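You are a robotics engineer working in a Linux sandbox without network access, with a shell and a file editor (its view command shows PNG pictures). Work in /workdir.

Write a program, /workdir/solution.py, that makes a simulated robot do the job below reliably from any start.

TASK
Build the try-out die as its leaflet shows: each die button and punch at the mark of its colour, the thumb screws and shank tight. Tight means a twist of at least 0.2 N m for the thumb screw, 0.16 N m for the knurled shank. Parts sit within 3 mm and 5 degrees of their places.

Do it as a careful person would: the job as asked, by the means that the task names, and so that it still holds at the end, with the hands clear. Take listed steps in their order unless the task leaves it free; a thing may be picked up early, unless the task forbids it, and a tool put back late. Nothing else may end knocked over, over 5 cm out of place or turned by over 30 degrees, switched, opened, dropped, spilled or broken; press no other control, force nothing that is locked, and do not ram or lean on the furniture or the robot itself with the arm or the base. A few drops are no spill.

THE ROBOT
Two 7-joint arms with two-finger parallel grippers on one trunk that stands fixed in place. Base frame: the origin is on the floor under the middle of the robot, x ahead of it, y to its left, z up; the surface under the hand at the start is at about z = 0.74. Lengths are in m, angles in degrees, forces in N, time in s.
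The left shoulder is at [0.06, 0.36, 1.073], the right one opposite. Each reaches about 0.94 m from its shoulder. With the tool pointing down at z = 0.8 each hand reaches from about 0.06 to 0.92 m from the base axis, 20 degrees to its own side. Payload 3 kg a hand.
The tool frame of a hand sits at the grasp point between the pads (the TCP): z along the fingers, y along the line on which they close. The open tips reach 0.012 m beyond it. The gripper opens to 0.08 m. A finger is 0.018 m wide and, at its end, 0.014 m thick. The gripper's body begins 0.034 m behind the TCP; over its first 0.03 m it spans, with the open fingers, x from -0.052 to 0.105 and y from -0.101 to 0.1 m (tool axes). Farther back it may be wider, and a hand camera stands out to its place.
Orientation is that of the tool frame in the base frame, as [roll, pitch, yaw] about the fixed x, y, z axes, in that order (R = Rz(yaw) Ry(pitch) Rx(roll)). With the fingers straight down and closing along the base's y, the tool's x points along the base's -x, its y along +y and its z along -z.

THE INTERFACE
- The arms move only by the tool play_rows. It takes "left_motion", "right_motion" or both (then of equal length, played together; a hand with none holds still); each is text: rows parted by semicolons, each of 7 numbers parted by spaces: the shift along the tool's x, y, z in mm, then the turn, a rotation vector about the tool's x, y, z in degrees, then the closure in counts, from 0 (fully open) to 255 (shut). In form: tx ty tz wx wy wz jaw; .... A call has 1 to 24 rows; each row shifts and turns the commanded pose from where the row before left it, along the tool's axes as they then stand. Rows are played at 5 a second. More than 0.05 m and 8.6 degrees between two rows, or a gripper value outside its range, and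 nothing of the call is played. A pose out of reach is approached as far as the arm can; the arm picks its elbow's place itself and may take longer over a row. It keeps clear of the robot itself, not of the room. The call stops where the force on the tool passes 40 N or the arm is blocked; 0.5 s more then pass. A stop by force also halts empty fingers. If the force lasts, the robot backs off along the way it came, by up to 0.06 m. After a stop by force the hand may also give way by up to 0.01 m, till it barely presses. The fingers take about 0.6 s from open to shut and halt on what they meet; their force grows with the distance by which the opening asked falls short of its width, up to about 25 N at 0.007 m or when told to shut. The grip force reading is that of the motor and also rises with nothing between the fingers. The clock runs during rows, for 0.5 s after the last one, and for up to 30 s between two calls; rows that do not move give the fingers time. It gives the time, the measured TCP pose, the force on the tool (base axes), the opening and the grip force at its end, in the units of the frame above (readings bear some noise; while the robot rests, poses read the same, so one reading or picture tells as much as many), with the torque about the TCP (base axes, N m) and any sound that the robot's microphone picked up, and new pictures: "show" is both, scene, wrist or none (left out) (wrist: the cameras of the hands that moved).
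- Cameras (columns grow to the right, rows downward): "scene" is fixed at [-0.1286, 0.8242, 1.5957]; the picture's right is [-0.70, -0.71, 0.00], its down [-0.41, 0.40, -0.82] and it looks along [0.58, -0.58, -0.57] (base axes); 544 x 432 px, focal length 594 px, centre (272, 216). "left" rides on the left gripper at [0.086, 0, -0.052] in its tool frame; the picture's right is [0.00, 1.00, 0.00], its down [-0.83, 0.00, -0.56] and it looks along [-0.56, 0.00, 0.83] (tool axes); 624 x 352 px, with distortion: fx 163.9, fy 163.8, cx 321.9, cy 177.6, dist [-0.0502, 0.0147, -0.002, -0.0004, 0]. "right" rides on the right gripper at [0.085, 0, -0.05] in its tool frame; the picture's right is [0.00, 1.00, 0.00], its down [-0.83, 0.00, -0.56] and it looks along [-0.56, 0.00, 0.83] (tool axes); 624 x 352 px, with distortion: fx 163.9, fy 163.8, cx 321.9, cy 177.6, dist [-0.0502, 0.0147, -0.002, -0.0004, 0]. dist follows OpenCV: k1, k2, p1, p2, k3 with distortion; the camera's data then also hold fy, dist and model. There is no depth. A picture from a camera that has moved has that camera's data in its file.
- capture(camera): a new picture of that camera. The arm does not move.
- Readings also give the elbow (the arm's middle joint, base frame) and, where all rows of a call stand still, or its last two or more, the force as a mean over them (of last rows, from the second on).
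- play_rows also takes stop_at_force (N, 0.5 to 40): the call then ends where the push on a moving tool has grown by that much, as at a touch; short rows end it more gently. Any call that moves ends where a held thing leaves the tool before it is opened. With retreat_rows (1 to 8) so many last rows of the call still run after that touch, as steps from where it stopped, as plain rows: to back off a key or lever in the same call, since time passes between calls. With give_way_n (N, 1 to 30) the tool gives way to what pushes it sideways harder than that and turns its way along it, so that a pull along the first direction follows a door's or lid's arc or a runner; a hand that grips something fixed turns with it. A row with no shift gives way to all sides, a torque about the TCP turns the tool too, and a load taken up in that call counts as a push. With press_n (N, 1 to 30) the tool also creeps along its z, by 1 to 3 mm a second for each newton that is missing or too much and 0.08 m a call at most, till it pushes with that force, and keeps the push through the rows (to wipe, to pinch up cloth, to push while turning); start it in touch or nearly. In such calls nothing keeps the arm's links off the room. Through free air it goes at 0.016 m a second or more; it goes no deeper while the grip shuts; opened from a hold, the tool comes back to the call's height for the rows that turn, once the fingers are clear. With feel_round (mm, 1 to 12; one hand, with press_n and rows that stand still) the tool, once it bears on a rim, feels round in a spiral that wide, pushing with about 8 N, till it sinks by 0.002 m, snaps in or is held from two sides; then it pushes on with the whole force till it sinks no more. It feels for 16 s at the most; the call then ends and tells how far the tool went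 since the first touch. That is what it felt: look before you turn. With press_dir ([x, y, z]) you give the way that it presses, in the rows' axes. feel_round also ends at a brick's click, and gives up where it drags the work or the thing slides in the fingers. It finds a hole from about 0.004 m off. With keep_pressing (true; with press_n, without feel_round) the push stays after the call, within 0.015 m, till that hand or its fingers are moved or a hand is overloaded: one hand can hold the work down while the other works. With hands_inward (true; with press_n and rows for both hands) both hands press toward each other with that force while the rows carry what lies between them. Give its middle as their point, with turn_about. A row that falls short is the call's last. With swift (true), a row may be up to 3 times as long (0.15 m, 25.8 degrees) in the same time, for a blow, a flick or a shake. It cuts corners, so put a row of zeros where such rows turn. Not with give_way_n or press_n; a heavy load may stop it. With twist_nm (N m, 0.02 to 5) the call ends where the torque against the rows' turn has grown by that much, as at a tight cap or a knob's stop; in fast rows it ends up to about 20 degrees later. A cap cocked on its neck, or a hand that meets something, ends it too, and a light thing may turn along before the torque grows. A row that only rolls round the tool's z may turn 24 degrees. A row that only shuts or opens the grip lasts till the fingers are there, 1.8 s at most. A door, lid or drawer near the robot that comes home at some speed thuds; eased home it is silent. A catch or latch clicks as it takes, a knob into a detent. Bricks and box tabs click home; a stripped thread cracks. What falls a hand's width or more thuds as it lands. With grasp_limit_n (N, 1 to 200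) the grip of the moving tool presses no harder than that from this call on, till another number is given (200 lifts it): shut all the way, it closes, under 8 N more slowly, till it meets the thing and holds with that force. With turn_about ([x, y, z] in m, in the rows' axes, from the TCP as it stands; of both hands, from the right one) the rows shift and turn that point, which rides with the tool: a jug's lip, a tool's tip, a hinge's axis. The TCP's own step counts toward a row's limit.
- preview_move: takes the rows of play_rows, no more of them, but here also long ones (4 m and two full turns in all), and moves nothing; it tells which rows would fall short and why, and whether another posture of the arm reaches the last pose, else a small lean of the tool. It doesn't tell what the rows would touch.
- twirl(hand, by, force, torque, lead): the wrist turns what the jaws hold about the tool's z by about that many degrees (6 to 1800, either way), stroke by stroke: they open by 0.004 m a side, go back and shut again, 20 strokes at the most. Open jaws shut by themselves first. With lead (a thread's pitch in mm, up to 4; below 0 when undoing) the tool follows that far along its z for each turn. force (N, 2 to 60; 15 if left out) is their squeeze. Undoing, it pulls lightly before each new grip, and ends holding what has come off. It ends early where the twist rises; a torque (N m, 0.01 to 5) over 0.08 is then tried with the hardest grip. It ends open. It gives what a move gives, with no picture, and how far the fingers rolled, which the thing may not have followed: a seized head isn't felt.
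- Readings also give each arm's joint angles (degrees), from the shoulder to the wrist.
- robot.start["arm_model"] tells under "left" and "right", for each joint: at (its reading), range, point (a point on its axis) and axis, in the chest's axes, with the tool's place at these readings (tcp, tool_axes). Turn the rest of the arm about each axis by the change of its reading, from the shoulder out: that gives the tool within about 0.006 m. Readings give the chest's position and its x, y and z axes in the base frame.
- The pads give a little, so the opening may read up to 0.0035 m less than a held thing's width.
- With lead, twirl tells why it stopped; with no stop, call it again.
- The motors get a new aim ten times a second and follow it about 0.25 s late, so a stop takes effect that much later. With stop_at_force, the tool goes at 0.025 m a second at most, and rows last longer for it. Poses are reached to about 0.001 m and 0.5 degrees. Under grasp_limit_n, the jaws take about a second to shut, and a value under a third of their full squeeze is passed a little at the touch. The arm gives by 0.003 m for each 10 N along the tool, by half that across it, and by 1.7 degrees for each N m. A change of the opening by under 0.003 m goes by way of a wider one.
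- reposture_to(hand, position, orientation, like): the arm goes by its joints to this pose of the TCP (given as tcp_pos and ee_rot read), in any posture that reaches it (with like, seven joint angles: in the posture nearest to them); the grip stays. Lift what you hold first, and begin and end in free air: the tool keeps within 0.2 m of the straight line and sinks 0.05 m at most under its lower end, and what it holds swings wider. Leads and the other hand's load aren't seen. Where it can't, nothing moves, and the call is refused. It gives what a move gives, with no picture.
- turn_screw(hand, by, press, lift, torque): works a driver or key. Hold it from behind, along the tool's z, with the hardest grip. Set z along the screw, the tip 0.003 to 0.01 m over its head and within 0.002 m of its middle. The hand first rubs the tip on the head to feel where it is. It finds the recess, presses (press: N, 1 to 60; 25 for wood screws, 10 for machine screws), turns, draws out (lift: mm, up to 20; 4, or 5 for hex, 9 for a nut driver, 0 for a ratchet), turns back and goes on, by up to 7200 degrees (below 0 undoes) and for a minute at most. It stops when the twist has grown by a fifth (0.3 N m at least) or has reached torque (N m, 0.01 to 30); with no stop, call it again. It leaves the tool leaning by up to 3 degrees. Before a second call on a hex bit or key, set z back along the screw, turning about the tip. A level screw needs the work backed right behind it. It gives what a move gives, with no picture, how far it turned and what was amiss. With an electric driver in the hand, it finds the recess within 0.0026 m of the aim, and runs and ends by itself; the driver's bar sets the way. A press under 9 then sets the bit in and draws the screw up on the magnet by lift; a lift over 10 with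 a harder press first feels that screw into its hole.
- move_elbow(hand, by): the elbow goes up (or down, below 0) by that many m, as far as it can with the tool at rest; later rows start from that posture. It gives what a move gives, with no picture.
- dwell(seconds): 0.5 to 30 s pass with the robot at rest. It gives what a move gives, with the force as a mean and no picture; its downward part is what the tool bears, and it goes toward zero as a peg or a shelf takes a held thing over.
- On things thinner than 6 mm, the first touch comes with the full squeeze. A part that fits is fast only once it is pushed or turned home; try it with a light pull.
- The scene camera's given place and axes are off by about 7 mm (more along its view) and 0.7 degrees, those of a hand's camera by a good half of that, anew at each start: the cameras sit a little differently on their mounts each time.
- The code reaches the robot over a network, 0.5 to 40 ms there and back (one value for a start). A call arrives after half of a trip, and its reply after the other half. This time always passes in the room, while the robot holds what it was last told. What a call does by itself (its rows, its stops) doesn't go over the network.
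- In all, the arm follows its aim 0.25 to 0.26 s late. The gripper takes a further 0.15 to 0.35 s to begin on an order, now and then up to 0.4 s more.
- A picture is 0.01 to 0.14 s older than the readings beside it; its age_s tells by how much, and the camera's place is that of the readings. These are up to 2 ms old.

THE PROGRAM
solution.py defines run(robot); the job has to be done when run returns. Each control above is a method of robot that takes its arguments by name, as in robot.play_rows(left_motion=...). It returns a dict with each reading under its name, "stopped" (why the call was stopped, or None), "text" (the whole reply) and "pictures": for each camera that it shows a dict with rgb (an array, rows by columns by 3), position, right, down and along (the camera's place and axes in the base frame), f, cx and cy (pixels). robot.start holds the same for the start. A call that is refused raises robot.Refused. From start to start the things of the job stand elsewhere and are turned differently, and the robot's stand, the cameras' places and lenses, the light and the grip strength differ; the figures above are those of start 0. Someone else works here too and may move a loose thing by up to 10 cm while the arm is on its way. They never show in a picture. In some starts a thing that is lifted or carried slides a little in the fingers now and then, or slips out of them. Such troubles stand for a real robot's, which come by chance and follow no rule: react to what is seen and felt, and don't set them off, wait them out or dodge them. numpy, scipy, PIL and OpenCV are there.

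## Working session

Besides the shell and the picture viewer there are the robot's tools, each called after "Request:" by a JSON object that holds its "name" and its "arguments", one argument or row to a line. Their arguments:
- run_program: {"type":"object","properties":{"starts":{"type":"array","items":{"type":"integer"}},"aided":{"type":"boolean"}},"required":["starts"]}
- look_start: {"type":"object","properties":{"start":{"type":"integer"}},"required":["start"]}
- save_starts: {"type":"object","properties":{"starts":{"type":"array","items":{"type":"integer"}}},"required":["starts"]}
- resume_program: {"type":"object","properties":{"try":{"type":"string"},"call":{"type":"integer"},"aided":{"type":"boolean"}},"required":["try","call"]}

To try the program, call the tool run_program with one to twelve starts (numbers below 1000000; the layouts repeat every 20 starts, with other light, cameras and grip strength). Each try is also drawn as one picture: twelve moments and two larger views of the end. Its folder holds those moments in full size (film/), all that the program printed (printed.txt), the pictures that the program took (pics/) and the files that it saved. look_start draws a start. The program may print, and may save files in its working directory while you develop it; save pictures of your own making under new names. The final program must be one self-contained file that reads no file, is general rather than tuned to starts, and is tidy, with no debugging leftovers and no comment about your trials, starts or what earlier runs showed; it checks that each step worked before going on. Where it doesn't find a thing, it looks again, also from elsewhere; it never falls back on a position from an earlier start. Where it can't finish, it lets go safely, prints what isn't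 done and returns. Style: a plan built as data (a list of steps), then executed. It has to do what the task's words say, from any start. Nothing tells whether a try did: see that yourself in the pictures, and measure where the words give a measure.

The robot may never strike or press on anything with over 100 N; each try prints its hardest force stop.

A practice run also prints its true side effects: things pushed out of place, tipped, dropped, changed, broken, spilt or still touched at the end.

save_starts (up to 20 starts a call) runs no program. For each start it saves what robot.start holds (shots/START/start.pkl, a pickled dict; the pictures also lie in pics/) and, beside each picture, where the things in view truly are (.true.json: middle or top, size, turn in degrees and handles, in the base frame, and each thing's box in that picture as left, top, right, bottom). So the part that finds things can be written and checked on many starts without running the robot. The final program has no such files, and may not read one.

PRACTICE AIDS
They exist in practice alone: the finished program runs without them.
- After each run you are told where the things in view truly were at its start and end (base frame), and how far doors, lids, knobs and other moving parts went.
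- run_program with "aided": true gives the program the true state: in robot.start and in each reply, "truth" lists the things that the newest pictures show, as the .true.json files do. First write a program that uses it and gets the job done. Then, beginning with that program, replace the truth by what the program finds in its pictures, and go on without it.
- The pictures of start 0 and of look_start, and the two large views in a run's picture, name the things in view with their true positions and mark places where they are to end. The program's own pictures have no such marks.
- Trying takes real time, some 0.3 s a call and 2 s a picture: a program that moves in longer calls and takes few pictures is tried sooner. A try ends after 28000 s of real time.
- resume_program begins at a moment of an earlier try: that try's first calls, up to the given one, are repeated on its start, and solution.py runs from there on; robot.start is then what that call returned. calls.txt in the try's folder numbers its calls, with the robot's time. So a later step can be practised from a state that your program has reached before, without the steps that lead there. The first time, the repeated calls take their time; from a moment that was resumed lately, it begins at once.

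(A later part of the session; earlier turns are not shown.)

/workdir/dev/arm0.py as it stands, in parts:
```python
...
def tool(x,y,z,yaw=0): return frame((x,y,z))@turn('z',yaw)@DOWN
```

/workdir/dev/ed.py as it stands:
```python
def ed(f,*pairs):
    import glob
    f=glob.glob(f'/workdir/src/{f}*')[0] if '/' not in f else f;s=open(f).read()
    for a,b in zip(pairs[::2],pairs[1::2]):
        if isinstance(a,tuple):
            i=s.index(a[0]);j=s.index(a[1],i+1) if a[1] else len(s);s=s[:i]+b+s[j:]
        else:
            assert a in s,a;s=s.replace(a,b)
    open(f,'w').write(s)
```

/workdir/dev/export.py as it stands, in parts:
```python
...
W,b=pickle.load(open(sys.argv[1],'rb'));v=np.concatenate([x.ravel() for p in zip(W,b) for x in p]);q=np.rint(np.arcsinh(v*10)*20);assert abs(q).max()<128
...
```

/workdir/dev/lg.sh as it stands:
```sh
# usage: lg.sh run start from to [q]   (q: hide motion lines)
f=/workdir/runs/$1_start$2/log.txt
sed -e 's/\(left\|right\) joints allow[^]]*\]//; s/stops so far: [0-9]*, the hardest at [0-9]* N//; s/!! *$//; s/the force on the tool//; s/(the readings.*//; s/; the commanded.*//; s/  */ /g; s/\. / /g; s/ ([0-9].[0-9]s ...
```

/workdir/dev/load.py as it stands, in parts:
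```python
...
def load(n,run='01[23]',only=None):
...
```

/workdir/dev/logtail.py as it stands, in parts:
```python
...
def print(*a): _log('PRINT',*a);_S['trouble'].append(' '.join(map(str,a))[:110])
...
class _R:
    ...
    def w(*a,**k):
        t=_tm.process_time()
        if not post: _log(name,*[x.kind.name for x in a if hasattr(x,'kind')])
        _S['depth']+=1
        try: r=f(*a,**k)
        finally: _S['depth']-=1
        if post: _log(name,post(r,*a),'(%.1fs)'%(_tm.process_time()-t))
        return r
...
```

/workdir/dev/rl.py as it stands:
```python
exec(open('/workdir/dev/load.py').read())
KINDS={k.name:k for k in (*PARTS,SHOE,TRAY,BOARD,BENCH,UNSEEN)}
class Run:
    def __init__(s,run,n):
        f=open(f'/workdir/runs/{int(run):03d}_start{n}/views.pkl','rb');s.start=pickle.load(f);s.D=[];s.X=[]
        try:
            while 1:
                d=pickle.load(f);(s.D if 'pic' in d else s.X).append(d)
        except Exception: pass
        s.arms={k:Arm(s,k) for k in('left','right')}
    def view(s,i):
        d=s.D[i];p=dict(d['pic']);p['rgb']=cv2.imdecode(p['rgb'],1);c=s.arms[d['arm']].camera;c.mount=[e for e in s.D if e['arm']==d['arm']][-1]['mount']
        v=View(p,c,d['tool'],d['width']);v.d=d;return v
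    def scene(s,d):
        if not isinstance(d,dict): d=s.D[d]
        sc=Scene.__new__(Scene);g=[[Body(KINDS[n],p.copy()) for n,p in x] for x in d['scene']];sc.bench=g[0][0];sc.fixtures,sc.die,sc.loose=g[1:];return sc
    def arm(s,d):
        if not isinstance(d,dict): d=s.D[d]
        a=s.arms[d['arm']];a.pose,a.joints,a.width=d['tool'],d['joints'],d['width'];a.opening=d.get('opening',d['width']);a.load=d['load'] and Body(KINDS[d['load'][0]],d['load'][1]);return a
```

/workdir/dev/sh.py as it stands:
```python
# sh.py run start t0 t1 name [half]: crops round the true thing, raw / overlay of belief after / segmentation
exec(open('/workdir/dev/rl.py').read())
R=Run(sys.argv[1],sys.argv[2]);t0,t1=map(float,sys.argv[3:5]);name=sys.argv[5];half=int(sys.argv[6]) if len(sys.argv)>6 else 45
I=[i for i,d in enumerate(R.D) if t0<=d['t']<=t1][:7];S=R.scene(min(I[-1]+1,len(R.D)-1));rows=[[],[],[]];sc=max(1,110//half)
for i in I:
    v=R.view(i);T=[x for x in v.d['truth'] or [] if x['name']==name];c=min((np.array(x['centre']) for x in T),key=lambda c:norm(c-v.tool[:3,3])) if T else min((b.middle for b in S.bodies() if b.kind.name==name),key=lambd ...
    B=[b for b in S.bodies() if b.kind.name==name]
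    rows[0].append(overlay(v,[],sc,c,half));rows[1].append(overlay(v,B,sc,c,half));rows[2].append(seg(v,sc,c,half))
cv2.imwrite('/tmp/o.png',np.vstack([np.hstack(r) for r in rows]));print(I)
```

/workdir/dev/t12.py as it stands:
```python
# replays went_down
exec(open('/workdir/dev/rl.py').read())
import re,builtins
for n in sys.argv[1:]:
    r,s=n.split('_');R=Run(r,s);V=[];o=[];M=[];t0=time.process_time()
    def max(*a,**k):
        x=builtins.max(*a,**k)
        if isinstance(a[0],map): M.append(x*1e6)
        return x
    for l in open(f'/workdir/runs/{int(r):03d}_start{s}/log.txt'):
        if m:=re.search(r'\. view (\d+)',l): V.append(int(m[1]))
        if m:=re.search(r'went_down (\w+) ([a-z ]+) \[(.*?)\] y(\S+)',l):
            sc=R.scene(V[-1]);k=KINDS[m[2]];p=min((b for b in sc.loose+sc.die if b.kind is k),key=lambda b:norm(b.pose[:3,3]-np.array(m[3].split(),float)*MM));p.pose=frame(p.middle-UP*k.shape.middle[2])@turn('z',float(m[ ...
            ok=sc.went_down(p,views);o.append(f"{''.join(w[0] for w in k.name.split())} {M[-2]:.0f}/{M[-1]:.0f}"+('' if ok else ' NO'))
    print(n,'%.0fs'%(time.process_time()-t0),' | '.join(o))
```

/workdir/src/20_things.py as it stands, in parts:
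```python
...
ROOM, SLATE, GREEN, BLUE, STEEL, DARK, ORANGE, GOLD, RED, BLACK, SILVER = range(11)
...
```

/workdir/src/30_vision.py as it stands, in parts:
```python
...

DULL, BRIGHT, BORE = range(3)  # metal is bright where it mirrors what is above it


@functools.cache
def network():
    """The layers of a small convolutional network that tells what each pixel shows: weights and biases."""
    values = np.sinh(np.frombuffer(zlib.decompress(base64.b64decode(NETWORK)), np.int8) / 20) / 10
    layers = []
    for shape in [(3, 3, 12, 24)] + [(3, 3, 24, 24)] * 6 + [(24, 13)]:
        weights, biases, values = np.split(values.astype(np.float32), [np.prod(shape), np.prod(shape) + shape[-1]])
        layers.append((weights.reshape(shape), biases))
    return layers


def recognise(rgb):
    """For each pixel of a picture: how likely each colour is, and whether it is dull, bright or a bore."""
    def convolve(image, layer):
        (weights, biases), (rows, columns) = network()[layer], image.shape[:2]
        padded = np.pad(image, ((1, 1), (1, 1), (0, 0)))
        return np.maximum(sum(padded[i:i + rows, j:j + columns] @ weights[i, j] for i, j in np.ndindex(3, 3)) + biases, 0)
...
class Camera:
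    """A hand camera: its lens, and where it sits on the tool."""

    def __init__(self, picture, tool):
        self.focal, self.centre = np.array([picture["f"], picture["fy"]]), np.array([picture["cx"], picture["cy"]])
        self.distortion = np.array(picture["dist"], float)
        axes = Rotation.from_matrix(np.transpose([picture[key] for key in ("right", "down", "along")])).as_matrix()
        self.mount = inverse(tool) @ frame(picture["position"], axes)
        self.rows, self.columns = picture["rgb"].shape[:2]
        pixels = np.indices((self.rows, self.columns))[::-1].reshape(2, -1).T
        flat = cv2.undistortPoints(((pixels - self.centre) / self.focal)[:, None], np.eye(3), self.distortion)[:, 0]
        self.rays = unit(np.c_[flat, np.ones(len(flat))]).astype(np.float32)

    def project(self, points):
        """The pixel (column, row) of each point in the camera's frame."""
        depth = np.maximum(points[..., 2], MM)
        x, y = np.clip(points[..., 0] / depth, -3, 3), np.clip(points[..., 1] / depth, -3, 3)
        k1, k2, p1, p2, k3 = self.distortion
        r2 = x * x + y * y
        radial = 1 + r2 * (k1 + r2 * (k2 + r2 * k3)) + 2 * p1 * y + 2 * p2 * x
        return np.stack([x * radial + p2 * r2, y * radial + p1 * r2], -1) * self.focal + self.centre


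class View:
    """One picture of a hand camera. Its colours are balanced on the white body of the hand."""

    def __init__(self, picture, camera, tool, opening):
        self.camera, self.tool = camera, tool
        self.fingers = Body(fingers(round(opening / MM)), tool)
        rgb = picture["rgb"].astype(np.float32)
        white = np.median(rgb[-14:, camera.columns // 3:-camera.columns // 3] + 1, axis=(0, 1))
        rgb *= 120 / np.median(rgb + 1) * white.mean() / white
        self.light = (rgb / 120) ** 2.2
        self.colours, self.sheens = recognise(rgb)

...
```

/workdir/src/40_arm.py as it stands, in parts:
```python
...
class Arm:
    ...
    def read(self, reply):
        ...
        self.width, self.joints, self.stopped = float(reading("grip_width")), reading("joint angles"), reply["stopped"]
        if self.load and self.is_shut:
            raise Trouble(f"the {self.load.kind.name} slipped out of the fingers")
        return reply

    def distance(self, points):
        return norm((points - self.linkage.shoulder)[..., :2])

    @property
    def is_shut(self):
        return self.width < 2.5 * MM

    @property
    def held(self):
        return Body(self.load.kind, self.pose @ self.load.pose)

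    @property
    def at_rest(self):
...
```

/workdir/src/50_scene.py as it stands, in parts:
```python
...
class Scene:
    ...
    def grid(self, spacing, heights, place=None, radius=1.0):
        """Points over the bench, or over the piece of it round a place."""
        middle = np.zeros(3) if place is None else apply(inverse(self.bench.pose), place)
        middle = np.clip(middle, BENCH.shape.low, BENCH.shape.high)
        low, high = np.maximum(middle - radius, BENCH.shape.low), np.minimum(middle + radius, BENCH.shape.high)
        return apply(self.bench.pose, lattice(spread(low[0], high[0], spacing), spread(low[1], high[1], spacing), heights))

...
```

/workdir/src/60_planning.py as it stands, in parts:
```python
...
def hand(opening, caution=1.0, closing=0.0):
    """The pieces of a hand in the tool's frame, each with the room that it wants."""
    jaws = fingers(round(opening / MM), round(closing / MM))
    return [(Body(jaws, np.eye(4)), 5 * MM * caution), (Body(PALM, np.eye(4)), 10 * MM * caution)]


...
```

View /tmp/o.png

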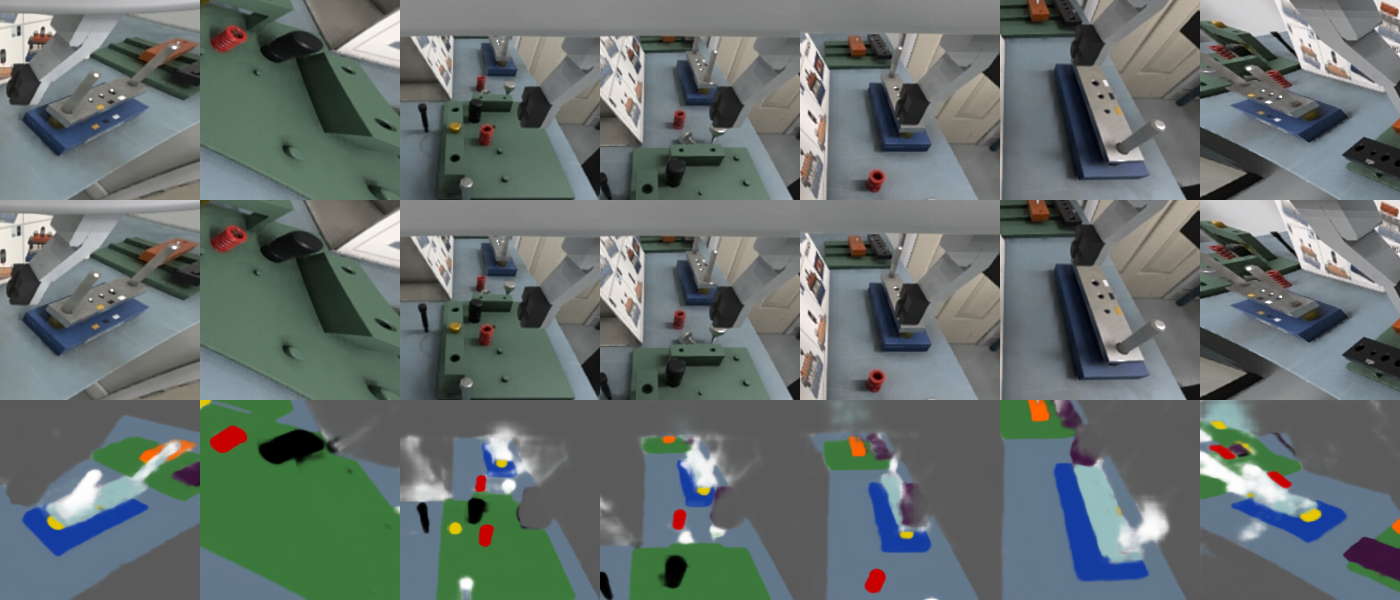

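```bash
cd /workdir && OMP_NUM_THREADS=1 python dev/sh.py 19 65 580 600 "guide plate" 110; python -c "
import cv2;im=cv2.imread('/tmp/o.png');import numpy as np;cv2.imwrite('/tmp/o.png',np.vstack([im[:220],im[440:]]))"; cat dev/label.py | cut -c1-260; cat dev/train.py | cut -c1-260; ls -la data | head -30; cat /tmp/p3a.txt | wc -l;  grep "FAIL\|Error" /tmp/p3a.txt | cut -c1-200
```

```text
[73, 74, 75, 76, 77, 78]
# label.py N (survey data of layout N) | RUN_START (an aided run)
exec(open('/workdir/dev/t9.py').read().split("if __name__")[0])
exec(open('/workdir/dev/rl.py').read().split('\n',1)[1])
def labels(v,B,unsure=()):
    "class + 16*bright + 32*bore; 15 = ignore"
    rays=v.camera.rays@v.pose[:3,:3].T.astype('f');eye=v.eye;depth=np.full(len(rays),np.inf,'f');lab=np.zeros(len(rays),'uint8')
    for b in B+[Body(BARE_STEEL[b.kind],b.pose) for b in B if b.kind in BARE_STEEL]:
        d=b.hit(eye,rays);m=d<depth+1e-6
        if not m.any(): continue
        depth[m]=d[m];c=np.full(m.sum(),b.kind.colour,'uint8')
        if b.kind.is_round:
            L=apply(inverse(b.pose),eye+rays[m]*d[m,None]);side=np.zeros(len(L),bool)
            for x,y,z0,z1,r in b.shape.rounds: side|=(np.abs(norm(L[:,:2])-r)<5e-5)&(L[:,2]>z0)&(L[:,2]<z1)
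            n=np.where(side[:,None],unit(L*(1,1,0)),UP)@b.pose[:3,:3].T;R=rays[m]
            c+=(16*((R-2*np.sum(R*n,1)[:,None]*n)[:,2]>0)).astype('uint8')
            for x,y,z0,z1,r in b.shape.holes: c+=(32*(~side&(norm(L[:,:2])<r)&(L[:,2]<z1+1e-4))).astype('uint8')
        if b.kind is LEAFLET_STAND: c[apply(inverse(b.pose),eye+rays[m]*d[m,None])[:,0]>.002]=15
        lab[m]=c
    for b in unsure: lab[b.hit(eye,rays,.004)<depth]=15
    lab[v.fingers.hit(eye,rays,2.5*MM)<depth-.004]=15;lab[v.fingers.hit(eye,rays,0)<depth]=15;lab[v.fingers.hit(eye,rays,-2.5*MM)<depth]=0
    lab[rays@v.tool[:3,2]<.33]=15
    return lab.reshape(v.rgb.shape[:2])
def pack(v): return np.clip(v.rgb*.8+.5,0,255).astype('uint8')
@functools.cache
def blob(r): return Kind('x',0,Shape(rounds=[(0,0,-r,r,r)]))
FIT={}
def fitted(R,k,t):
    key=(k.name,*t['centre'],t['tilt']);c=np.array(t['centre'])
    if key not in FIT:
        I=[i for i,d in enumerate(R.D) if any(s['name']==k.name and s['centre']==t['centre'] for s in d['truth'] or [])];I=sorted(I,key=lambda i:norm(R.D[i]['tool'][:3,3]-c))[:6];V=[R.view(i) for i in I];sc=R.scene(len(R.D)-1);O=sc.room[:2]+sc.fixtures;D=[Back
        P=np.array([frame(c)@turn('z',a)@turn('y',t['tilt'])@frame(-k.shape.middle) for a in range(0,360,3)]);s=coverage(k,P,D,c)[0];b=max((Body(k,P[j]) for j in np.argsort(-s)[:16]),key=lambda b:agreement([b],V,O))
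        a,l=agreement([b],V,O),likeness(b,D);FIT[key]=b if a>.3 and l>.15 else None;print(' fit',key,len(I),'%.2f %.2f'%(a,l))
    return FIT[key]
def run_bodies(R):
    "for each view: (view, sure bodies, unsure bodies) or None"
    C=collections.defaultdict(list);last=R.scene(len(R.D)-1)
    for i,d in enumerate(R.D):
        for n,p in [x for g in (d['scene'] or [])[2:] for x in g]: C[n].append(Body(KINDS[n],p))
        for e in R.D[max(i-1,0):i+2]:
            if e['load'] and d['load']: C[e['load'][0]].append(Body(KINDS[e['load'][0]],d['tool']@e['load'][1]))
    for i,d in enumerate(R.D):
        if len(d['truth'] or [])<16: yield None;continue
        v=R.view(i);B=last.room[:2]+last.fixtures;U=[];T=list(d['truth'])
        for t in T:
            if t['name'] not in KINDS: continue
            k=KINDS[t['name']];c=np.array(t['centre']);dt=lambda b:min(abs(b.tilt-t['tilt']),abs(180-b.tilt-t['tilt']) if k.ends_alike else 99)
            near=[b for b in C[k.name] if norm(b.middle-c)<.002 and dt(b)<4 and (k.is_round or abs(wrapped(heading(b.pose[:,0])-t['yaw'],180))<2)]
            if t['tilt']<=1 or t['tilt']>=179: B.append(Body(k,frame(c)@turn('z',t['yaw'])@turn('x',180*(t['tilt']>90))@frame(-k.shape.middle)))
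            elif near: B.append(Body(k,min(near,key=lambda b:norm(b.middle-c)+dt(b)*MM/3).pose))
            elif t['tilt']<=4: B.append(Body(k,frame(c)@turn('z',t['yaw'])@frame(-k.shape.middle)))
            elif k.is_round and not (d['load'] and d['load'][0]==k.name) and (b:=fitted(R,k,t)): B.append(Body(k,b.pose))
            else: U.append(Body(blob(round(k.shape.reach/MM)),frame(c)))
        if all(t['name']!=SHANK.name for t in T):
            if d['load'] and d['load'][0]==SHANK.name: B.append(Body(SHANK,d['tool']@d['load'][1]))
            else:
                w=[Body(SHANK,p) for e in R.D[i:i+(4 if d['scene'] and d['scene'][3] else 30)] if e['scene'] for g in e['scene'][2:] for n,p in g if n==SHANK.name]
                w=w or [Body(SHANK,p) for e in R.D[:i] if e['scene'] for g in e['scene'][2:] for n,p in g if n==SHANK.name][-1:]
                if not w: yield None;continue
                if norm(w[0].middle-w[-1].middle)<.003: B.append(w[-1])
                else: U+=[w[0],w[-1]]
        for b in B[4:]:
            if norm(b.middle-v.eye)<.25: align([([b],freedom(.3,.3,.2,yaw=.3))],[v],B,(2,1.5,1.5))
        yield v,B,U
if __name__=='__main__':
  for n in sys.argv[1:]:
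    if '_' in n:
        r,s,*T=n.split('_');R=Run(r,s);T=float(T[0]) if T else 1e9;o=[];seen=[]
        for x in run_bodies(R):
            if x and x[0].d['t']>T: break
            if x: o.append(np.dstack([pack(x[0]),labels(*x)]))
        [cv2.imwrite(f'data/img/r{r}_{s}-{i:03d}.png',a) for i,a in enumerate(o)];print(n,len(R.D),len(o))
    else:
        arms,views,S,G=scene_of(int(n),None);B=S.room[:2]+S.fixtures+S.die+G
        if n=='11': next(g for g in G if g.kind is SHANK).pose=frame((.681,.114,.752))
        [cv2.imwrite(f'data/img/s{n}-{i:03d}.png',np.dstack([pack(v),labels(v,B)])) for i,v in enumerate(views)]
import numpy as np,cv2,glob,sys,time,pickle,os
from scipy.linalg.blas import sgemm
cv2.setNumThreads(0)
def acc(a,b,c): sgemm(1.,b.T,a.T,1.,c.T,overwrite_c=1)
class Net:
    def __init__(s,C,share):
        r=np.random.default_rng(0);s.down=[1,2,3,3,3] if share else [1,2,3,7,8];s.up=[6,5,4,4] if share else [6,5,4,9]
        s.W=[(r.normal(size=(9,12 if i==0 else C,C))*np.sqrt((2 if i not in(4,5,6,9) else 1)/(9*(12 if i==0 else C)))).astype('f') for i in range(7 if share else 10)]+[(r.normal(size=(C,13))*.1).astype('f')]
        s.b=[np.zeros(w.shape[-1],'f') for w in s.W]
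    def conv(s,x,i):
        N,H,W,C=x.shape;p=np.zeros((N,H+2,W+2,C),'f');p[:,1:-1,1:-1]=x;p=p.reshape(-1,C);w=s.W[i];O=w.shape[-1];m=len(p)-2*(W+3)
        y=np.empty((len(p),O),'f');y[:]=s.b[i];off=[a*(W+2)+b for a in range(3) for b in range(3)]
        for a in range(0,m,4096):
            e=min(m,a+4096)
            for k,o in enumerate(off): acc(p[o+a:o+e],w[k],y[a:e])
        y=np.maximum(y.reshape(N,H+2,W+2,O)[:,:H,:W],0)
        def back(g):
            G=np.zeros((N,H+2,W+2,O),'f');np.multiply(g,y>0,out=G[:,:H,:W]);G=G.reshape(-1,O);s.gb[i]+=np.ones(len(G),'f')@G;d=np.zeros_like(p);wt=np.ascontiguousarray(w.transpose(0,2,1))
            for a in range(0,m,4096):
                e=min(m,a+4096)
                for k,o in enumerate(off):
                    s.gW[i][k]+=p[o+a:o+e].T@G[a:e]
                    if i: acc(G[a:e],wt[k],d[o+a:o+e])
            return d.reshape(N,H+2,W+2,C)[:,1:-1,1:-1]
        return y,back
    def level(s,x,l):
        a,b1=s.conv(x,s.down[l])
        if l==4: return a,b1
        c,b2=s.level(pool(a)*.25,l+1);y,b3=s.conv(a+up(c),s.up[l])
        def back(g):
            g=b3(g);return b1(g+up(b2(pool(g))*.25))
        return y,back
    def __call__(s,x):
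        a,b1=s.conv(x,0);h,b2=s.level(a,0);hf=h.reshape(-1,h.shape[-1])
        def back(g):
            s.gW=[np.zeros_like(w) for w in s.W];s.gb=[np.zeros_like(w) for w in s.b]
            s.gW[-1]+=(g@hf).T;s.gb[-1]+=g.sum(1);b1(b2((g.T@s.W[-1].T).reshape(h.shape)))
        return s.W[-1].T@hf.T+s.b[-1][:,None],back
def pool(a): a=a[:,::2]+a[:,1::2];return a[:,:,::2]+a[:,:,1::2]
def up(a): return a.repeat(2,2).repeat(2,1)
MIX=np.array([[1/3,4,0],[1/3,-4,-4],[1/3,0,4]],'f')
def feats(rgb):
    x=np.log((rgb+10)/100).astype('f')@MIX;return np.concatenate([x[:,i::2,j::2] for i in(0,1) for j in(0,1)],-1)
PW=np.array([0,0,0,.15,.25,.3,.1,.8,.5,2,2])
def hard(c): return (c==9)&(cv2.dilate((c==5).astype('uint8'),np.ones((5,5)))>0)
class Stream:
    def __init__(s,files,r,size=2500):
        s.F,s.r,s.pool=files,r,[]
        while len(s.pool)<size: s.more()
    def more(s):
        r=s.r;a=cv2.imread(s.F[r.integers(len(s.F))],-1);c=a[::2,::2,3]&15;p=PW*np.bincount(c.ravel(),minlength=16)[:11]**.5;p[0]=25
        for j in r.choice(11,int(np.clip(p.sum()/14,3,12)),p=p/p.sum()):
            y,x=divmod(r.choice(np.flatnonzero(c==j)),312) if j else (r.uniform(0,130),r.uniform(0,312));s.pool.append((a,2*x,2*y))
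        h=np.flatnonzero(hard(c))
        for _ in range(2*(len(h)>25)): y,x=divmod(r.choice(h),312);s.pool.append((a,2*x,2*y))
    def batch(s,n,Z=128):
        r=s.r;X=[];Y=[];size=len(s.pool)
        for _ in range(n):
            a,x,y=s.pool.pop(r.integers(len(s.pool)));z=int(Z*np.exp(r.uniform(-.3,.25))) if r.random()<.3 else Z
            x=int(np.clip(x+r.uniform(-45,45)-z/2,0,624-z));y=int(np.clip(y+r.uniform(-45,45)-z/2,0,352-z));a=a[y:y+z,x:x+z];im=a[...,:3].astype('f')/.8;l=np.ascontiguousarray(a[...,3])
            if z!=Z: im=np.maximum(cv2.resize(im,(Z,Z),interpolation=cv2.INTER_CUBIC),0);l=cv2.resize(l,(Z,Z),interpolation=cv2.INTER_NEAREST_EXACT)
            if r.random()<.3: im=cv2.GaussianBlur(im,(0,0),r.uniform(.3,1))
            m=(im@np.full((3,1),1/3,'f'));im=np.maximum(m+(im-m)*np.float32(np.exp(r.normal()*.08)),0)
            im=120*cv2.pow(im/120,float(np.exp(r.normal()*.06)))*np.exp(r.normal()*.15+r.normal(size=3)*.012).astype('f')
            if r.random()<.3: im=np.maximum(im+r.standard_normal(im.shape,'f')*np.float32(r.uniform(0,2.5)),0)
            if r.random()<.5: im,l=im[:,::-1],l[:,::-1]
            if r.random()<.4: q=r.integers(4);im,l=np.rot90(im,q),np.rot90(l,q)
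            X.append(im);Y.append(l)
        while len(s.pool)<size: s.more()
        s.pool=s.pool[:size+12] if len(s.pool)<2600 else s.pool[:2500]
        return feats(np.array(X)),quarters(np.array(Y))
def quarters(Y): return np.array([Y[:,i::2,j::2].ravel() for i in(0,1) for j in(0,1)])
CW=np.array([.5,1,1,1,1,1,1,2.5,2,3.5,3.5,0,0,0,0,0],'f')
def loss(z,Y):
    p=np.exp(z[:11]-z[:11].max(0));p/=p.sum(0);i=np.arange(Y.shape[1]);C=Y&15;W=CW[C]/4;g=np.zeros_like(z);g[:11]=p*W.sum(0);L=0
    for y,c,w in zip(Y,np.minimum(C,10),W):
        g[c,i]-=w;m=np.flatnonzero((c>=7)&(w>0));g[11:,m]+=.4*(1/(1+np.exp(-np.clip(z[11:,m],-20,20)))-np.array([y[m]&16>0,y[m]&32>0]))
    return -4*(w*np.log(p[c,i]+1e-9)).mean(),g/len(i)
def evaluate(net,F):
    M=np.zeros(16*11)
    for f in F:
        a=cv2.imread(f,-1)[None,:,8:-8];z=net(feats(a[...,:3].astype('f')/.8))[0][:11].argmax(0);Y=quarters(a[...,3])&15;ok=(Y==Y[0]).all(0);M+=np.bincount(Y[0,ok].astype(int)*11+z[ok],minlength=176)
    M=M.reshape(16,11)[:11];return 'rec '+' '.join('%.0f'%v for v in 100*np.diag(M)/(M.sum(1)+1))+' prec '+' '.join('%.0f'%v for v in 100*np.diag(M)/(M.sum(0)+1))
if __name__=='__main__':
    name,C,share,secs,lr=sys.argv[1],int(sys.argv[2]),int(sys.argv[3]),float(sys.argv[4]),float(sys.argv[5]);net=Net(C,share)
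    if len(sys.argv)>6: net.W,net.b=pickle.load(open(sys.argv[6],'rb'))
    F=sorted(glob.glob('/workdir/data/img/*.png'));V=F[5::len(F)//60];r=np.random.default_rng(int(time.time()));F=[f for f in F if f not in V]
    H=[f for f in F if '/r' in f[14:] and hard(cv2.imread(f,-1)[::2,::2,3]&15).sum()>40];print(len(F),len(H),flush=True)
    T=Stream(F+H*4+[f for f in F if os.environ.get('MORE','@') in f]*3,r)
    P=net.W+net.b;m=[0*p for p in P];v=[0*p for p in P];t0=time.process_time();it=0;Ls=[];nxt=.2
    while (u:=(time.process_time()-t0)/secs)<1:
        x,y=T.batch(6);z,back=net(x);L,g=loss(z,y);back(g);it+=1;Ls.append(L);a=lr*min(1,it/200)*min(1,(1.003-u)*1.3);G=net.gW+net.gb
        k=min(1,1/np.sqrt(sum(float((g*g).sum()) for g in G)))
        for p,g,mm,vv in zip(P,G,m,v):
            g=g*np.float32(k);mm+=.1*(g-mm);vv+=.005*(g*g-vv);p-=np.float32(a)*(mm/(np.sqrt(vv/np.float32(1-.995**it))+1e-8)+.02*p*(p.ndim>1))
            if it%50==0: mm[np.abs(mm)<1e-15]=0;vv[vv<1e-25]=0
        if u>nxt: nxt+=.2;print(it,'%.3f'%np.mean(Ls[-500:]),evaluate(net,V),flush=True);pickle.dump((net.W,net.b),open(f'/workdir/data/{name}.net','wb'))
    print(it,'%.3f'%np.mean(Ls[-500:]),evaluate(net,V));pickle.dump((net.W,net.b),open(f'/workdir/data/{name}.net','wb'))
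total 784
drwxr-xr-x  3 agent agent   4096 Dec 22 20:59 .
drwxr-xr-x 11 agent agent   4096 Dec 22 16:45 ..
-rw-r--r--  1 agent agent  59018 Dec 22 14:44 a.net
-rw-r--r--  1 agent agent  59018 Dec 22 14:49 a1.net
-rw-r--r--  1 agent agent  49971 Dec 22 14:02 b.net
-rw-r--r--  1 agent agent  59018 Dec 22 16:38 c.net
-rw-r--r--  1 agent agent 137427 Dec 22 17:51 d.net
-rw-r--r--  1 agent agent 137427 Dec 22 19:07 e.net
-rw-r--r--  1 agent agent 137427 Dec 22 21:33 f.net
drwxr-xr-x  2 agent agent 135168 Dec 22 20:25 img
205
209 sp T180 [-105  165   30] 31s sp T180 l21 w11 L0/0 >[657  91 799] T180 | sp T180 l23 w11 L0/0 >[598  91 799] T180 | sp T180 l25 w11 L0/0 >[657  91 799] T180 | sp T180 l27 w11 L0/0 >[579  91 799] T1
210 bc T90 [  0 342  24] 80s ks l8 w25 L0/0 >[579 319 740] T0 | PUSH bc [18. -7.] L38 | FAIL e gripped nor pushed free
213 sdb T90 [-33 165   8] 81s ts l9 w25 L0/0 >[679 198 754] T0 | ts l9 w25 L0/0 >[631 198 754] T0 | ts l9 w25 L0/0 >[679 198 754] T0 | ts l9 w25 L0/0 >[631 198 754] T0 | ts l9 w25 L0/0 >[679 198 754] 
238 bp T90 [-17 143   7] 18s PUSH bp [  9. -17.] L0 | PUSH bp [ -1. -19.] L0 | PUSH bp [ -1. -19.] L0 | FAIL e gripped nor pushed free
242 sp T90 [ 50 297   7] 9s sp T90 l23 w59 L0/0 >[589 340 747] T90 | sp T90 l15 w15 L0/90 >[727 235 754] T0 | FAIL e gripped nor pushed free
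253 gp T90 [  6 171   7] 4s FAIL e gripped nor pushed free
262 sp T180 [  8 245  42] 15s sp T180 l21 w11 L0/0 >[618 340 799] T180 | sp T180 l22 w11 L60/30 >[628 360 747] T90 | sp T90 l17 w15 L0/90 >[727 235 754] T0 | FAIL e gripped nor pushed free
307 ks T0 [-5 91 20] 17s FAIL e gripped nor pushed free
315 bp T90 [-151  -49   29] 5s FAIL e gripped nor pushed free
362 sp T180 [ 84 232  30] 13s sp T180 l28 w11 L30/30 >[618 360 799] T180 | sp T180 l20 w11 L60/30 >[628 340 747] T90 | sp T90 l17 w15 L0/90 >[727 235 754] T0 | FAIL e gripped nor pushed free
363 bdb T90 [-178  -23    8] 22s PUSH bdb [ -8. -17.] L38 | PUSH bdb [15. 11.] L22 | FAIL e gripped nor pushed free
373 gp T90 [-41 185   7] 69s PUSH gp [17. -9.] L0 | PUSH gp [17. -9.] L22 | ts l9 w25 L10/10 >[679 198 754] T0 | ts l17 w25 L30/60 >[ 600 -227  752] T90 | PUSH gp [  1. -19.] L0 | PUSH gp [  1. -19.] 
```

View /tmp/o.png

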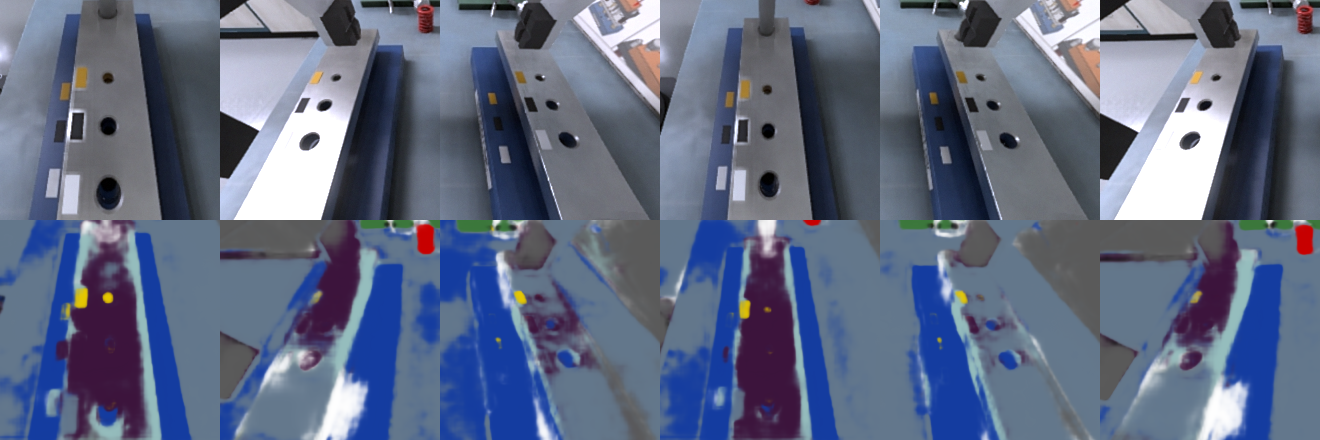

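```bash
cd /workdir && cat > /tmp/w.py <<'E'
exec(open('/workdir/dev/rl.py').read())
R=Run(19,65);ims=[]
for i in list(range(62,84)):
    d=R.D[i];rgb=cv2.imdecode(d['pic']['rgb'],1).astype('f');w=np.median(rgb[-14:,208:-208]+1,axis=(0,1));m=rgb.mean((0,1))
    print(i,d['arm'][0],w,(np.log(w[[0,2]]/w[1])*100).round(),m.round(),np.median(rgb))
    if i in(68,70,73,74,75,78): ims.append(rgb[...,::-1].astype('uint8'))
cv2.imwrite('/tmp/o.png',cv2.resize(grid(ims,3),None,fx=.75,fy=.75))
E
OMP_NUM_THREADS=1 python /tmp/w.py
```

```text
62 l [122. 122. 123.] [0. 1.] [71. 76. 74.] 69.0
63 l [98. 98. 98.] [0. 0.] [79. 80. 80.] 84.0
64 l [91. 92. 92.] [-1.  0.] [68. 70. 71.] 73.0
65 l [102. 101. 100.] [ 1. -1.] [82. 84. 85.] 91.0
66 l [91. 93. 94.] [-2.  1.] [79. 81. 84.] 89.0
67 r [88. 82. 76.] [ 7. -8.] [67. 65. 61.] 60.0
68 r [93. 87. 79.] [  7. -10.] [81. 75. 69.] 75.0
69 r [105.  98.  92.] [ 7. -6.] [79. 73. 67.] 73.0
70 r [69. 66. 63.] [ 4. -5.] [70. 65. 61.] 65.0
71 r [66. 63. 58.] [ 5. -8.] [67. 62. 57.] 61.0
72 r [66. 61. 56.] [ 8. -9.] [76. 72. 67.] 73.0
73 r [79. 73. 63.] [  8. -15.] [81. 77. 72.] 79.0
74 r [81. 76. 65.] [  6. -16.] [79. 74. 70.] 70.0
75 r [73. 68. 58.] [  7. -16.] [76. 73. 69.] 71.0
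76 r [75. 69. 59.] [  8. -16.] [79. 75. 70.] 78.0
77 r [75. 69. 60.] [  8. -14.] [77. 73. 70.] 72.0
78 r [78. 73. 63.] [  7. -15.] [76. 72. 68.] 68.0
79 l [135. 135. 138.] [0. 2.] [ 96. 100. 100.] 96.0
80 l [110. 110. 110.] [0. 0.] [81. 85. 84.] 82.0
81 l [103. 102. 102.] [1. 0.] [85. 89. 89.] 88.0
82 l [111. 111. 111.] [0. 0.] [95. 98. 97.] 98.0
83 l [89. 90. 90.] [-1.  0.] [76. 79. 78.] 80.0
```

View /tmp/o.png

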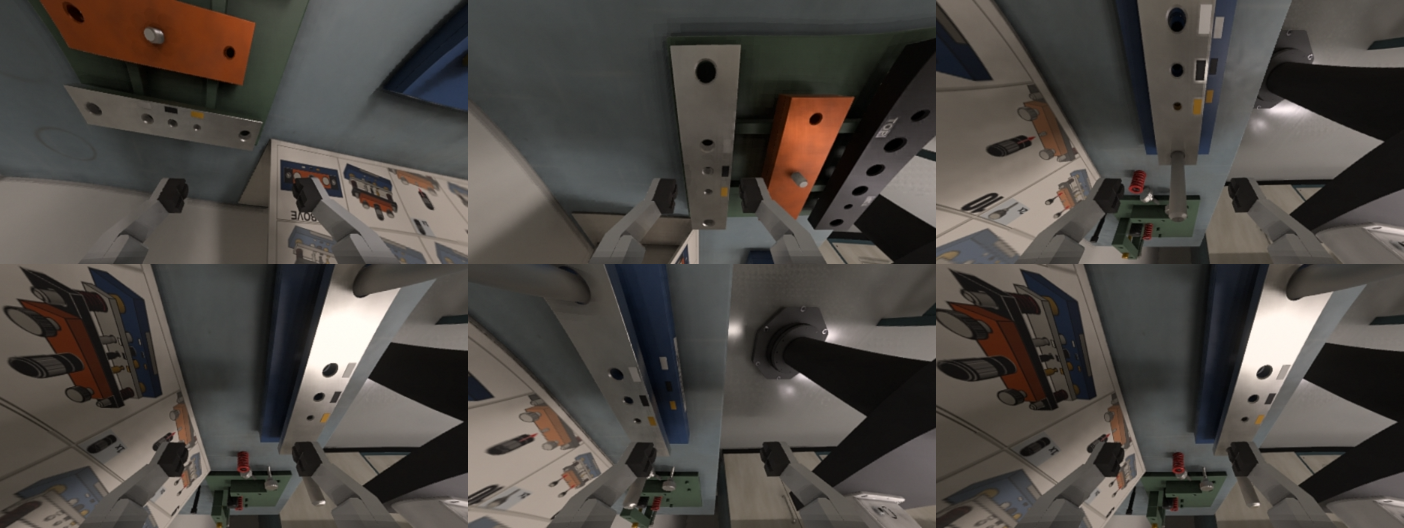

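```bash
cd /workdir && sed -n 1,13p dev/load.py; cat > /tmp/w.py <<'E'
exec(open('/workdir/dev/rl.py').read())
ch=lambda w:np.log(w[...,[0,2]]/w[...,1:2])*100
for r,s in (19,65),(19,63),(19,46),(19,54),(18,33),(18,36),(18,37),(17,23):
  R=Run(r,s);O={'left':[],'right':[]}
  for i in range(0,len(R.D),2):
    d=R.D[i];rgb=cv2.imdecode(d['pic']['rgb'],1).astype('f');w=np.median(rgb[-14:,208:-208]+1,axis=(0,1));v=R.view(i);m=v.colours[SLATE]>.5
    if m.sum()>3000: O[d['arm']].append([ch(w),ch(np.mean(rgb.reshape(-1,3)[m]+1,0))])
  for a,o in O.items():
    o=np.array(o);W=np.median(o[:,0],0);print(r,s,a[0],len(o),'white',W.round(),'first',np.median(o[:5,0],0).round(),'sd',o[:,0].std(0).round(1),'bench sd raw',o[:,1].std(0).round(1),'perview',(o[:,1]-o[:,0]).std(0).round(1),'mean',(o[:,1].mean(0)-W).round(1))
E
OMP_NUM_THREADS=1 python /tmp/w.py; ls data/img | sed 's/-.*//' | sort | uniq -c | awk '{printf "%s:%s ",$2,$1}'; cat dev/export.py; df -h /workdir | tail -1
```

```text
import glob,pickle,sys,time
for f in sorted(glob.glob('/workdir/src/*.py')): exec(compile(open(f).read(),f,'exec'))
np.set_printoptions(precision=2,suppress=True,linewidth=200)
class Fake: pass
View.rgb=property(lambda v:120*v.light**(1/2.2))
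def load(n,run='01[23]',only=None):
    D=pickle.load(open(glob.glob(f'/workdir/runs/{run}_start{n}/data.pkl')[0],'rb'));r=Fake();r.start=D['start'];arms={k:Arm(r,k) for k in('left','right')};views=[]
    for v in D['views']:
        if only and v['tag']!=only: continue
        p=dict(v['pic']);p['rgb']=cv2.imdecode(p['rgb'],1);w=View(p,arms[v['arm']].camera,v['tool'],v['width']);w.d=v;views.append(w)
    truth=[]
    for v in D['views']:
        for t in v['truth'] or []:
19 65 l 56 white [0. 1.] first [1. 0.] sd [1.  1.1] bench sd raw [1.  0.5] perview [1.5 1.1] mean [-10.    4.2]
19 65 r 52 white [  7. -12.] first [  7. -10.] sd [1.1 3.8] bench sd raw [2.9 1.7] perview [2.4 2.4] mean [-8.  10.2]
19 63 l 1 white [ 2. -2.] first [ 2. -2.] sd [0. 0.] bench sd raw [0. 0.] perview [0. 0.] mean [-11.4   6.5]
19 63 r 53 white [ 0. -3.] first [ 0. -3.] sd [1.4 1.4] bench sd raw [1.  0.8] perview [1.5 1.6] mean [-9.4  5.3]
19 46 l 76 white [-3.  2.] first [-2.  1.] sd [1.2 0.9] bench sd raw [0.8 0.5] perview [1.4 0.9] mean [-9.4  5.3]
19 46 r 31 white [-3.  1.] first [-3.  1.] sd [0.8 1.3] bench sd raw [0.9 0.4] perview [1.3 1.4] mean [-8.9  5.9]
19 54 l 42 white [ 2. -5.] first [ 3. -5.] sd [1.  1.3] bench sd raw [0.8 0.5] perview [1.4 1.2] mean [-9.4  5.5]
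19 54 r 49 white [-3. -1.] first [-2. -2.] sd [1.1 1.1] bench sd raw [0.9 0.6] perview [1.1 1.1] mean [-10.    5.7]
18 33 l 93 white [-4.  5.] first [-3.  4.] sd [1.  0.8] bench sd raw [0.8 0.5] perview [1.3 0.8] mean [-9.8  5. ]
18 33 r 32 white [-5.  7.] first [-5.  8.] sd [1.  1.1] bench sd raw [0.9 0.6] perview [1.1 1. ] mean [-9.8  5.8]
18 36 l 64 white [ 1. -1.] first [1. 0.] sd [0.9 1.1] bench sd raw [1.  0.5] perview [1.3 1. ] mean [-9.5  5.1]
18 36 r 33 white [ 1. -3.] first [ 1. -3.] sd [0.8 1.2] bench sd raw [0.8 0.4] perview [0.9 1.1] mean [-10.5   5.7]
18 37 l 65 white [-3.  0.] first [-2.  0.] sd [1.  0.9] bench sd raw [0.5 0.5] perview [1.3 1. ] mean [-9.9  5.8]
18 37 r 26 white [-9.  4.] first [-10.   4.] sd [1.2 1.3] bench sd raw [0.8 0.6] perview [1.4 1.3] mean [-9.1  5.4]
17 23 l 1 white [-7.  2.] first [-7.  2.] sd [0. 0.] bench sd raw [0. 0.] perview [0. 0.] mean [-11.9   5.9]
17 23 r 132 white [-4.  0.] first [-3.  1.] sd [1.4 1.3] bench sd raw [1.  0.7] perview [1.5 1.3] mean [-10.1   6. ]
r14_20:140 r14_32:109 r14_35:82 r15_24:49 r15_32:86 r15_35:219 r15_40:194 r16_21:62 r16_26:165 r16_31:222 r16_34:133 r16_38:181 r16_39:244 r17_22:200 r17_23:265 r17_25:144 r17_27:158 r17_28:242 r17_29:153 r17_30:109 s0:46 s1:46 s10:46 s11:46 s12:46 s13:48 s14:46 s15:46 s16:46 s17:46 s18:46 s19:46 s2:46 s3:42 s4:46 s5:46 s6:46 s7:46 s8:45 s9:46 import pickle,sys,numpy as np,zlib,base64,textwrap
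W,b=pickle.load(open(sys.argv[1],'rb'));v=np.concatenate([x.ravel() for p in zip(W,b) for x in p]);q=np.rint(np.arcsinh(v*10)*20);assert abs(q).max()<128
t=base64.b64encode(zlib.compress(q.astype('int8').tobytes(),9)).decode();L=[t[i:i+120] for i in range(0,len(t),120)]
open('/workdir/src/90_network.py','w').write('\n\n# ------------------------------------------------------------------ the weights of network(), packed\n\nNETWORK = """\n'+'\n'.join(L)+'\n"""\n');print(len(v),len(L),v.std())
/dev/vda        252G  8.3G   73G  11% /
```

```bash
cd /workdir && PYTHONPATH=dev python - <<'E'
from ed import ed
ed('30','''DULL, BRIGHT, BORE = range(3)  # metal is bright where it mirrors what is above it
''','''DULL, BRIGHT, BORE = range(3)  # metal is bright where it mirrors what is above it
BENCH_TINT = 0.908, 1.0, 1.057
''',
'''    """A hand camera: its lens, and where it sits on the tool."""''','''    """A hand camera: its lens, its colour cast, and where it sits on the tool."""''',
'''.astype(np.float32)

    def project(self, points):
        """The pixel''','''.astype(np.float32)
        self.whites = [np.median(picture["rgb"][-14:, self.columns // 3:-self.columns // 3] + 1.0, axis=(0, 1))]

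    @property
    def cast(self):
        """How white looks in this camera, by the white body of the hand and then by the first views of the bench."""
        return np.median([white / white.mean() for white in self.whites[:20]], 0).astype(np.float32)

    def project(self, points):
        """The pixel''',
'''One picture of a hand camera. Its colours are balanced on the white body of the hand.''','One picture of a hand camera.',
('        white = np.median(rgb[-14:','\n    @property'),
'''        balanced = rgb * 120 / np.median(rgb + 1) / camera.cast
        self.light = (balanced / 120) ** 2.2
        self.colours, self.sheens = recognise(balanced)
        bench = rgb.reshape(-1, 3)[self.colours[SLATE] > 0.5]
        if len(bench) > 8000:
            camera.whites.append(np.mean(bench + 1, 0) / BENCH_TINT)
''')
ed('/workdir/dev/rl.py','''('left','right')}
''','''('left','right')}
        for k,a in s.arms.items():
            f=f'/tmp/white_{int(run)}_{n}_{k}.npy'
            if not glob.glob(f):
                [s.view(i) for i in [i for i,d in enumerate(s.D) if d['arm']==k][:12]];np.save(f,a.camera.cast)
            a.camera.whites=[np.load(f)]*20
''')
E
cat > /tmp/w.py <<'E'
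exec(open('/workdir/dev/rl.py').read())
ch=lambda w:np.log(w[...,[0,2]]/w[...,1:2])*100
for r,s in (19,65),(19,63),(19,46),(18,43):
  R=Run(r,s)
  for k,a in R.arms.items():
    a.camera=Camera(R.start['pictures'][k],a.pose);o=[ch(a.camera.cast).round()]
    for i in [i for i,d in enumerate(R.D) if d['arm']==k][:10]: R.view(i);o.append(ch(a.camera.cast).round())
    print(r,s,k,*o)
E
export OMP_NUM_THREADS=1; python /tmp/w.py; python dev/t12.py 19_65;  sh dev/lg.sh 019 63 740 860 q | cut -c1-160 | head -40; python dev/sh.py 19 63 795 840 "die shoe" 110
```

```text
19 65 left [1. 0.] [ 0. -0.] [-1. -0.] [-1. -0.] [-1. -0.] [-1. -0.] [-1. -0.] [-1. -0.] [-1. -0.] [-1. -0.] [-0. -1.]
19 65 right [ 9. -8.] [ 8. -7.] [ 8. -7.] [ 7. -6.] [ 6. -6.] [ 6. -6.] [ 6. -6.] [ 6. -6.] [ 6. -6.] [ 6. -6.] [ 6. -6.]
19 63 left [ 2. -2.] [ 1. -2.]
19 63 right [ 1. -4.] [ 1. -4.] [ 0. -3.] [-0. -3.] [-0. -3.] [-1. -3.] [-0. -3.] [-1. -3.] [-1. -3.] [-1. -3.] [-1. -3.]
19 46 left [-2.  1.] [-3.  2.] [-4.  3.] [-4.  3.] [-4.  3.] [-4.  3.] [-4.  3.] [-3.  2.] [-3.  2.] [-3.  2.] [-3.  2.]
19 46 right [-2.  2.] [-3.  2.] [-3.  2.] [-3.  2.] [-4.  2.] [-3.  2.] [-3.  2.] [-3.  2.] [-3.  2.] [-3.  2.] [-3.  2.]
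18 43 left [-3.  1.] [-4.  2.] [-4.  2.] [-4.  2.]
18 43 right [-1. -1.] [-1. -1.] [-1. -1.] [-1. -1.] [-1. -1.] [-1. -1.] [-1. -0.] [-1. -0.]
19_65 6s gdb 80/160 | bdb 76/119 | sdb 61/114 | bc 72/144 | bc 67/124 | gp 830/2276
 751.7 plan_transfer die spring [ 768.2 -304.9 739.9] y10.1 t0.0 err [ 0.2 0.1 -0.1] trueT 0 right cost 3.4 lean 20 hold [ 7.5 0 25.7] y180.0 t160.0 out [ 0 0 3
 751.7 take die spring
 777.1 check_load die spring [ 768.4 -305.3 769.5] y-170.0 t0.2 err [ 0.4 -0.2 -0.5] trueT 0 hold [ 7.8 0 25.9] y180.0 t160.0
 777.1 put die spring
 788.0  play_ r 23 [ 321.1 -538.2 885.3] F [0.5, 0.3, 0.4] w 21.1 [ -45 -8 11 157 3 51 -181.] !! the right wrist leant on something, up to 16 N
 789.0 check_load die spring [ 319.9 -537.3 858.3] y144.2 t0.1 err [-0.1 -0.4 0.3] trueT 0 hold [ 7.8 0 25.9] y180.0 t160.0
 797.8 lower True
 802.1 holds True die spring [ 319.6 -536.5 788 ] y144.3 t0.0 err [ -0.4 0.5 -70 ] trueT 0 off [0 0 0.]
 815.3 lock_on die shoe 0.35
 815.3 lock_on die shoe 0.35
 815.3 PRINT fit the die spring: the die shoe is not where it was
 815.3 recover
 827.5 lock_on die shoe 0.13
 838.1 lock_on die shoe 0.08
 838.1 PRINT fit the die spring: the die shoe is not in sight
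 838.1 recover
 847.8 lock_on die shoe 0.15
 859.3 lock_on die shoe 0.09
 859.3 PRINT fit the die spring: the die shoe is not in sight
 859.3 Traceback (most recent call last):
[94, 95, 96, 97, 98, 99, 100]
```

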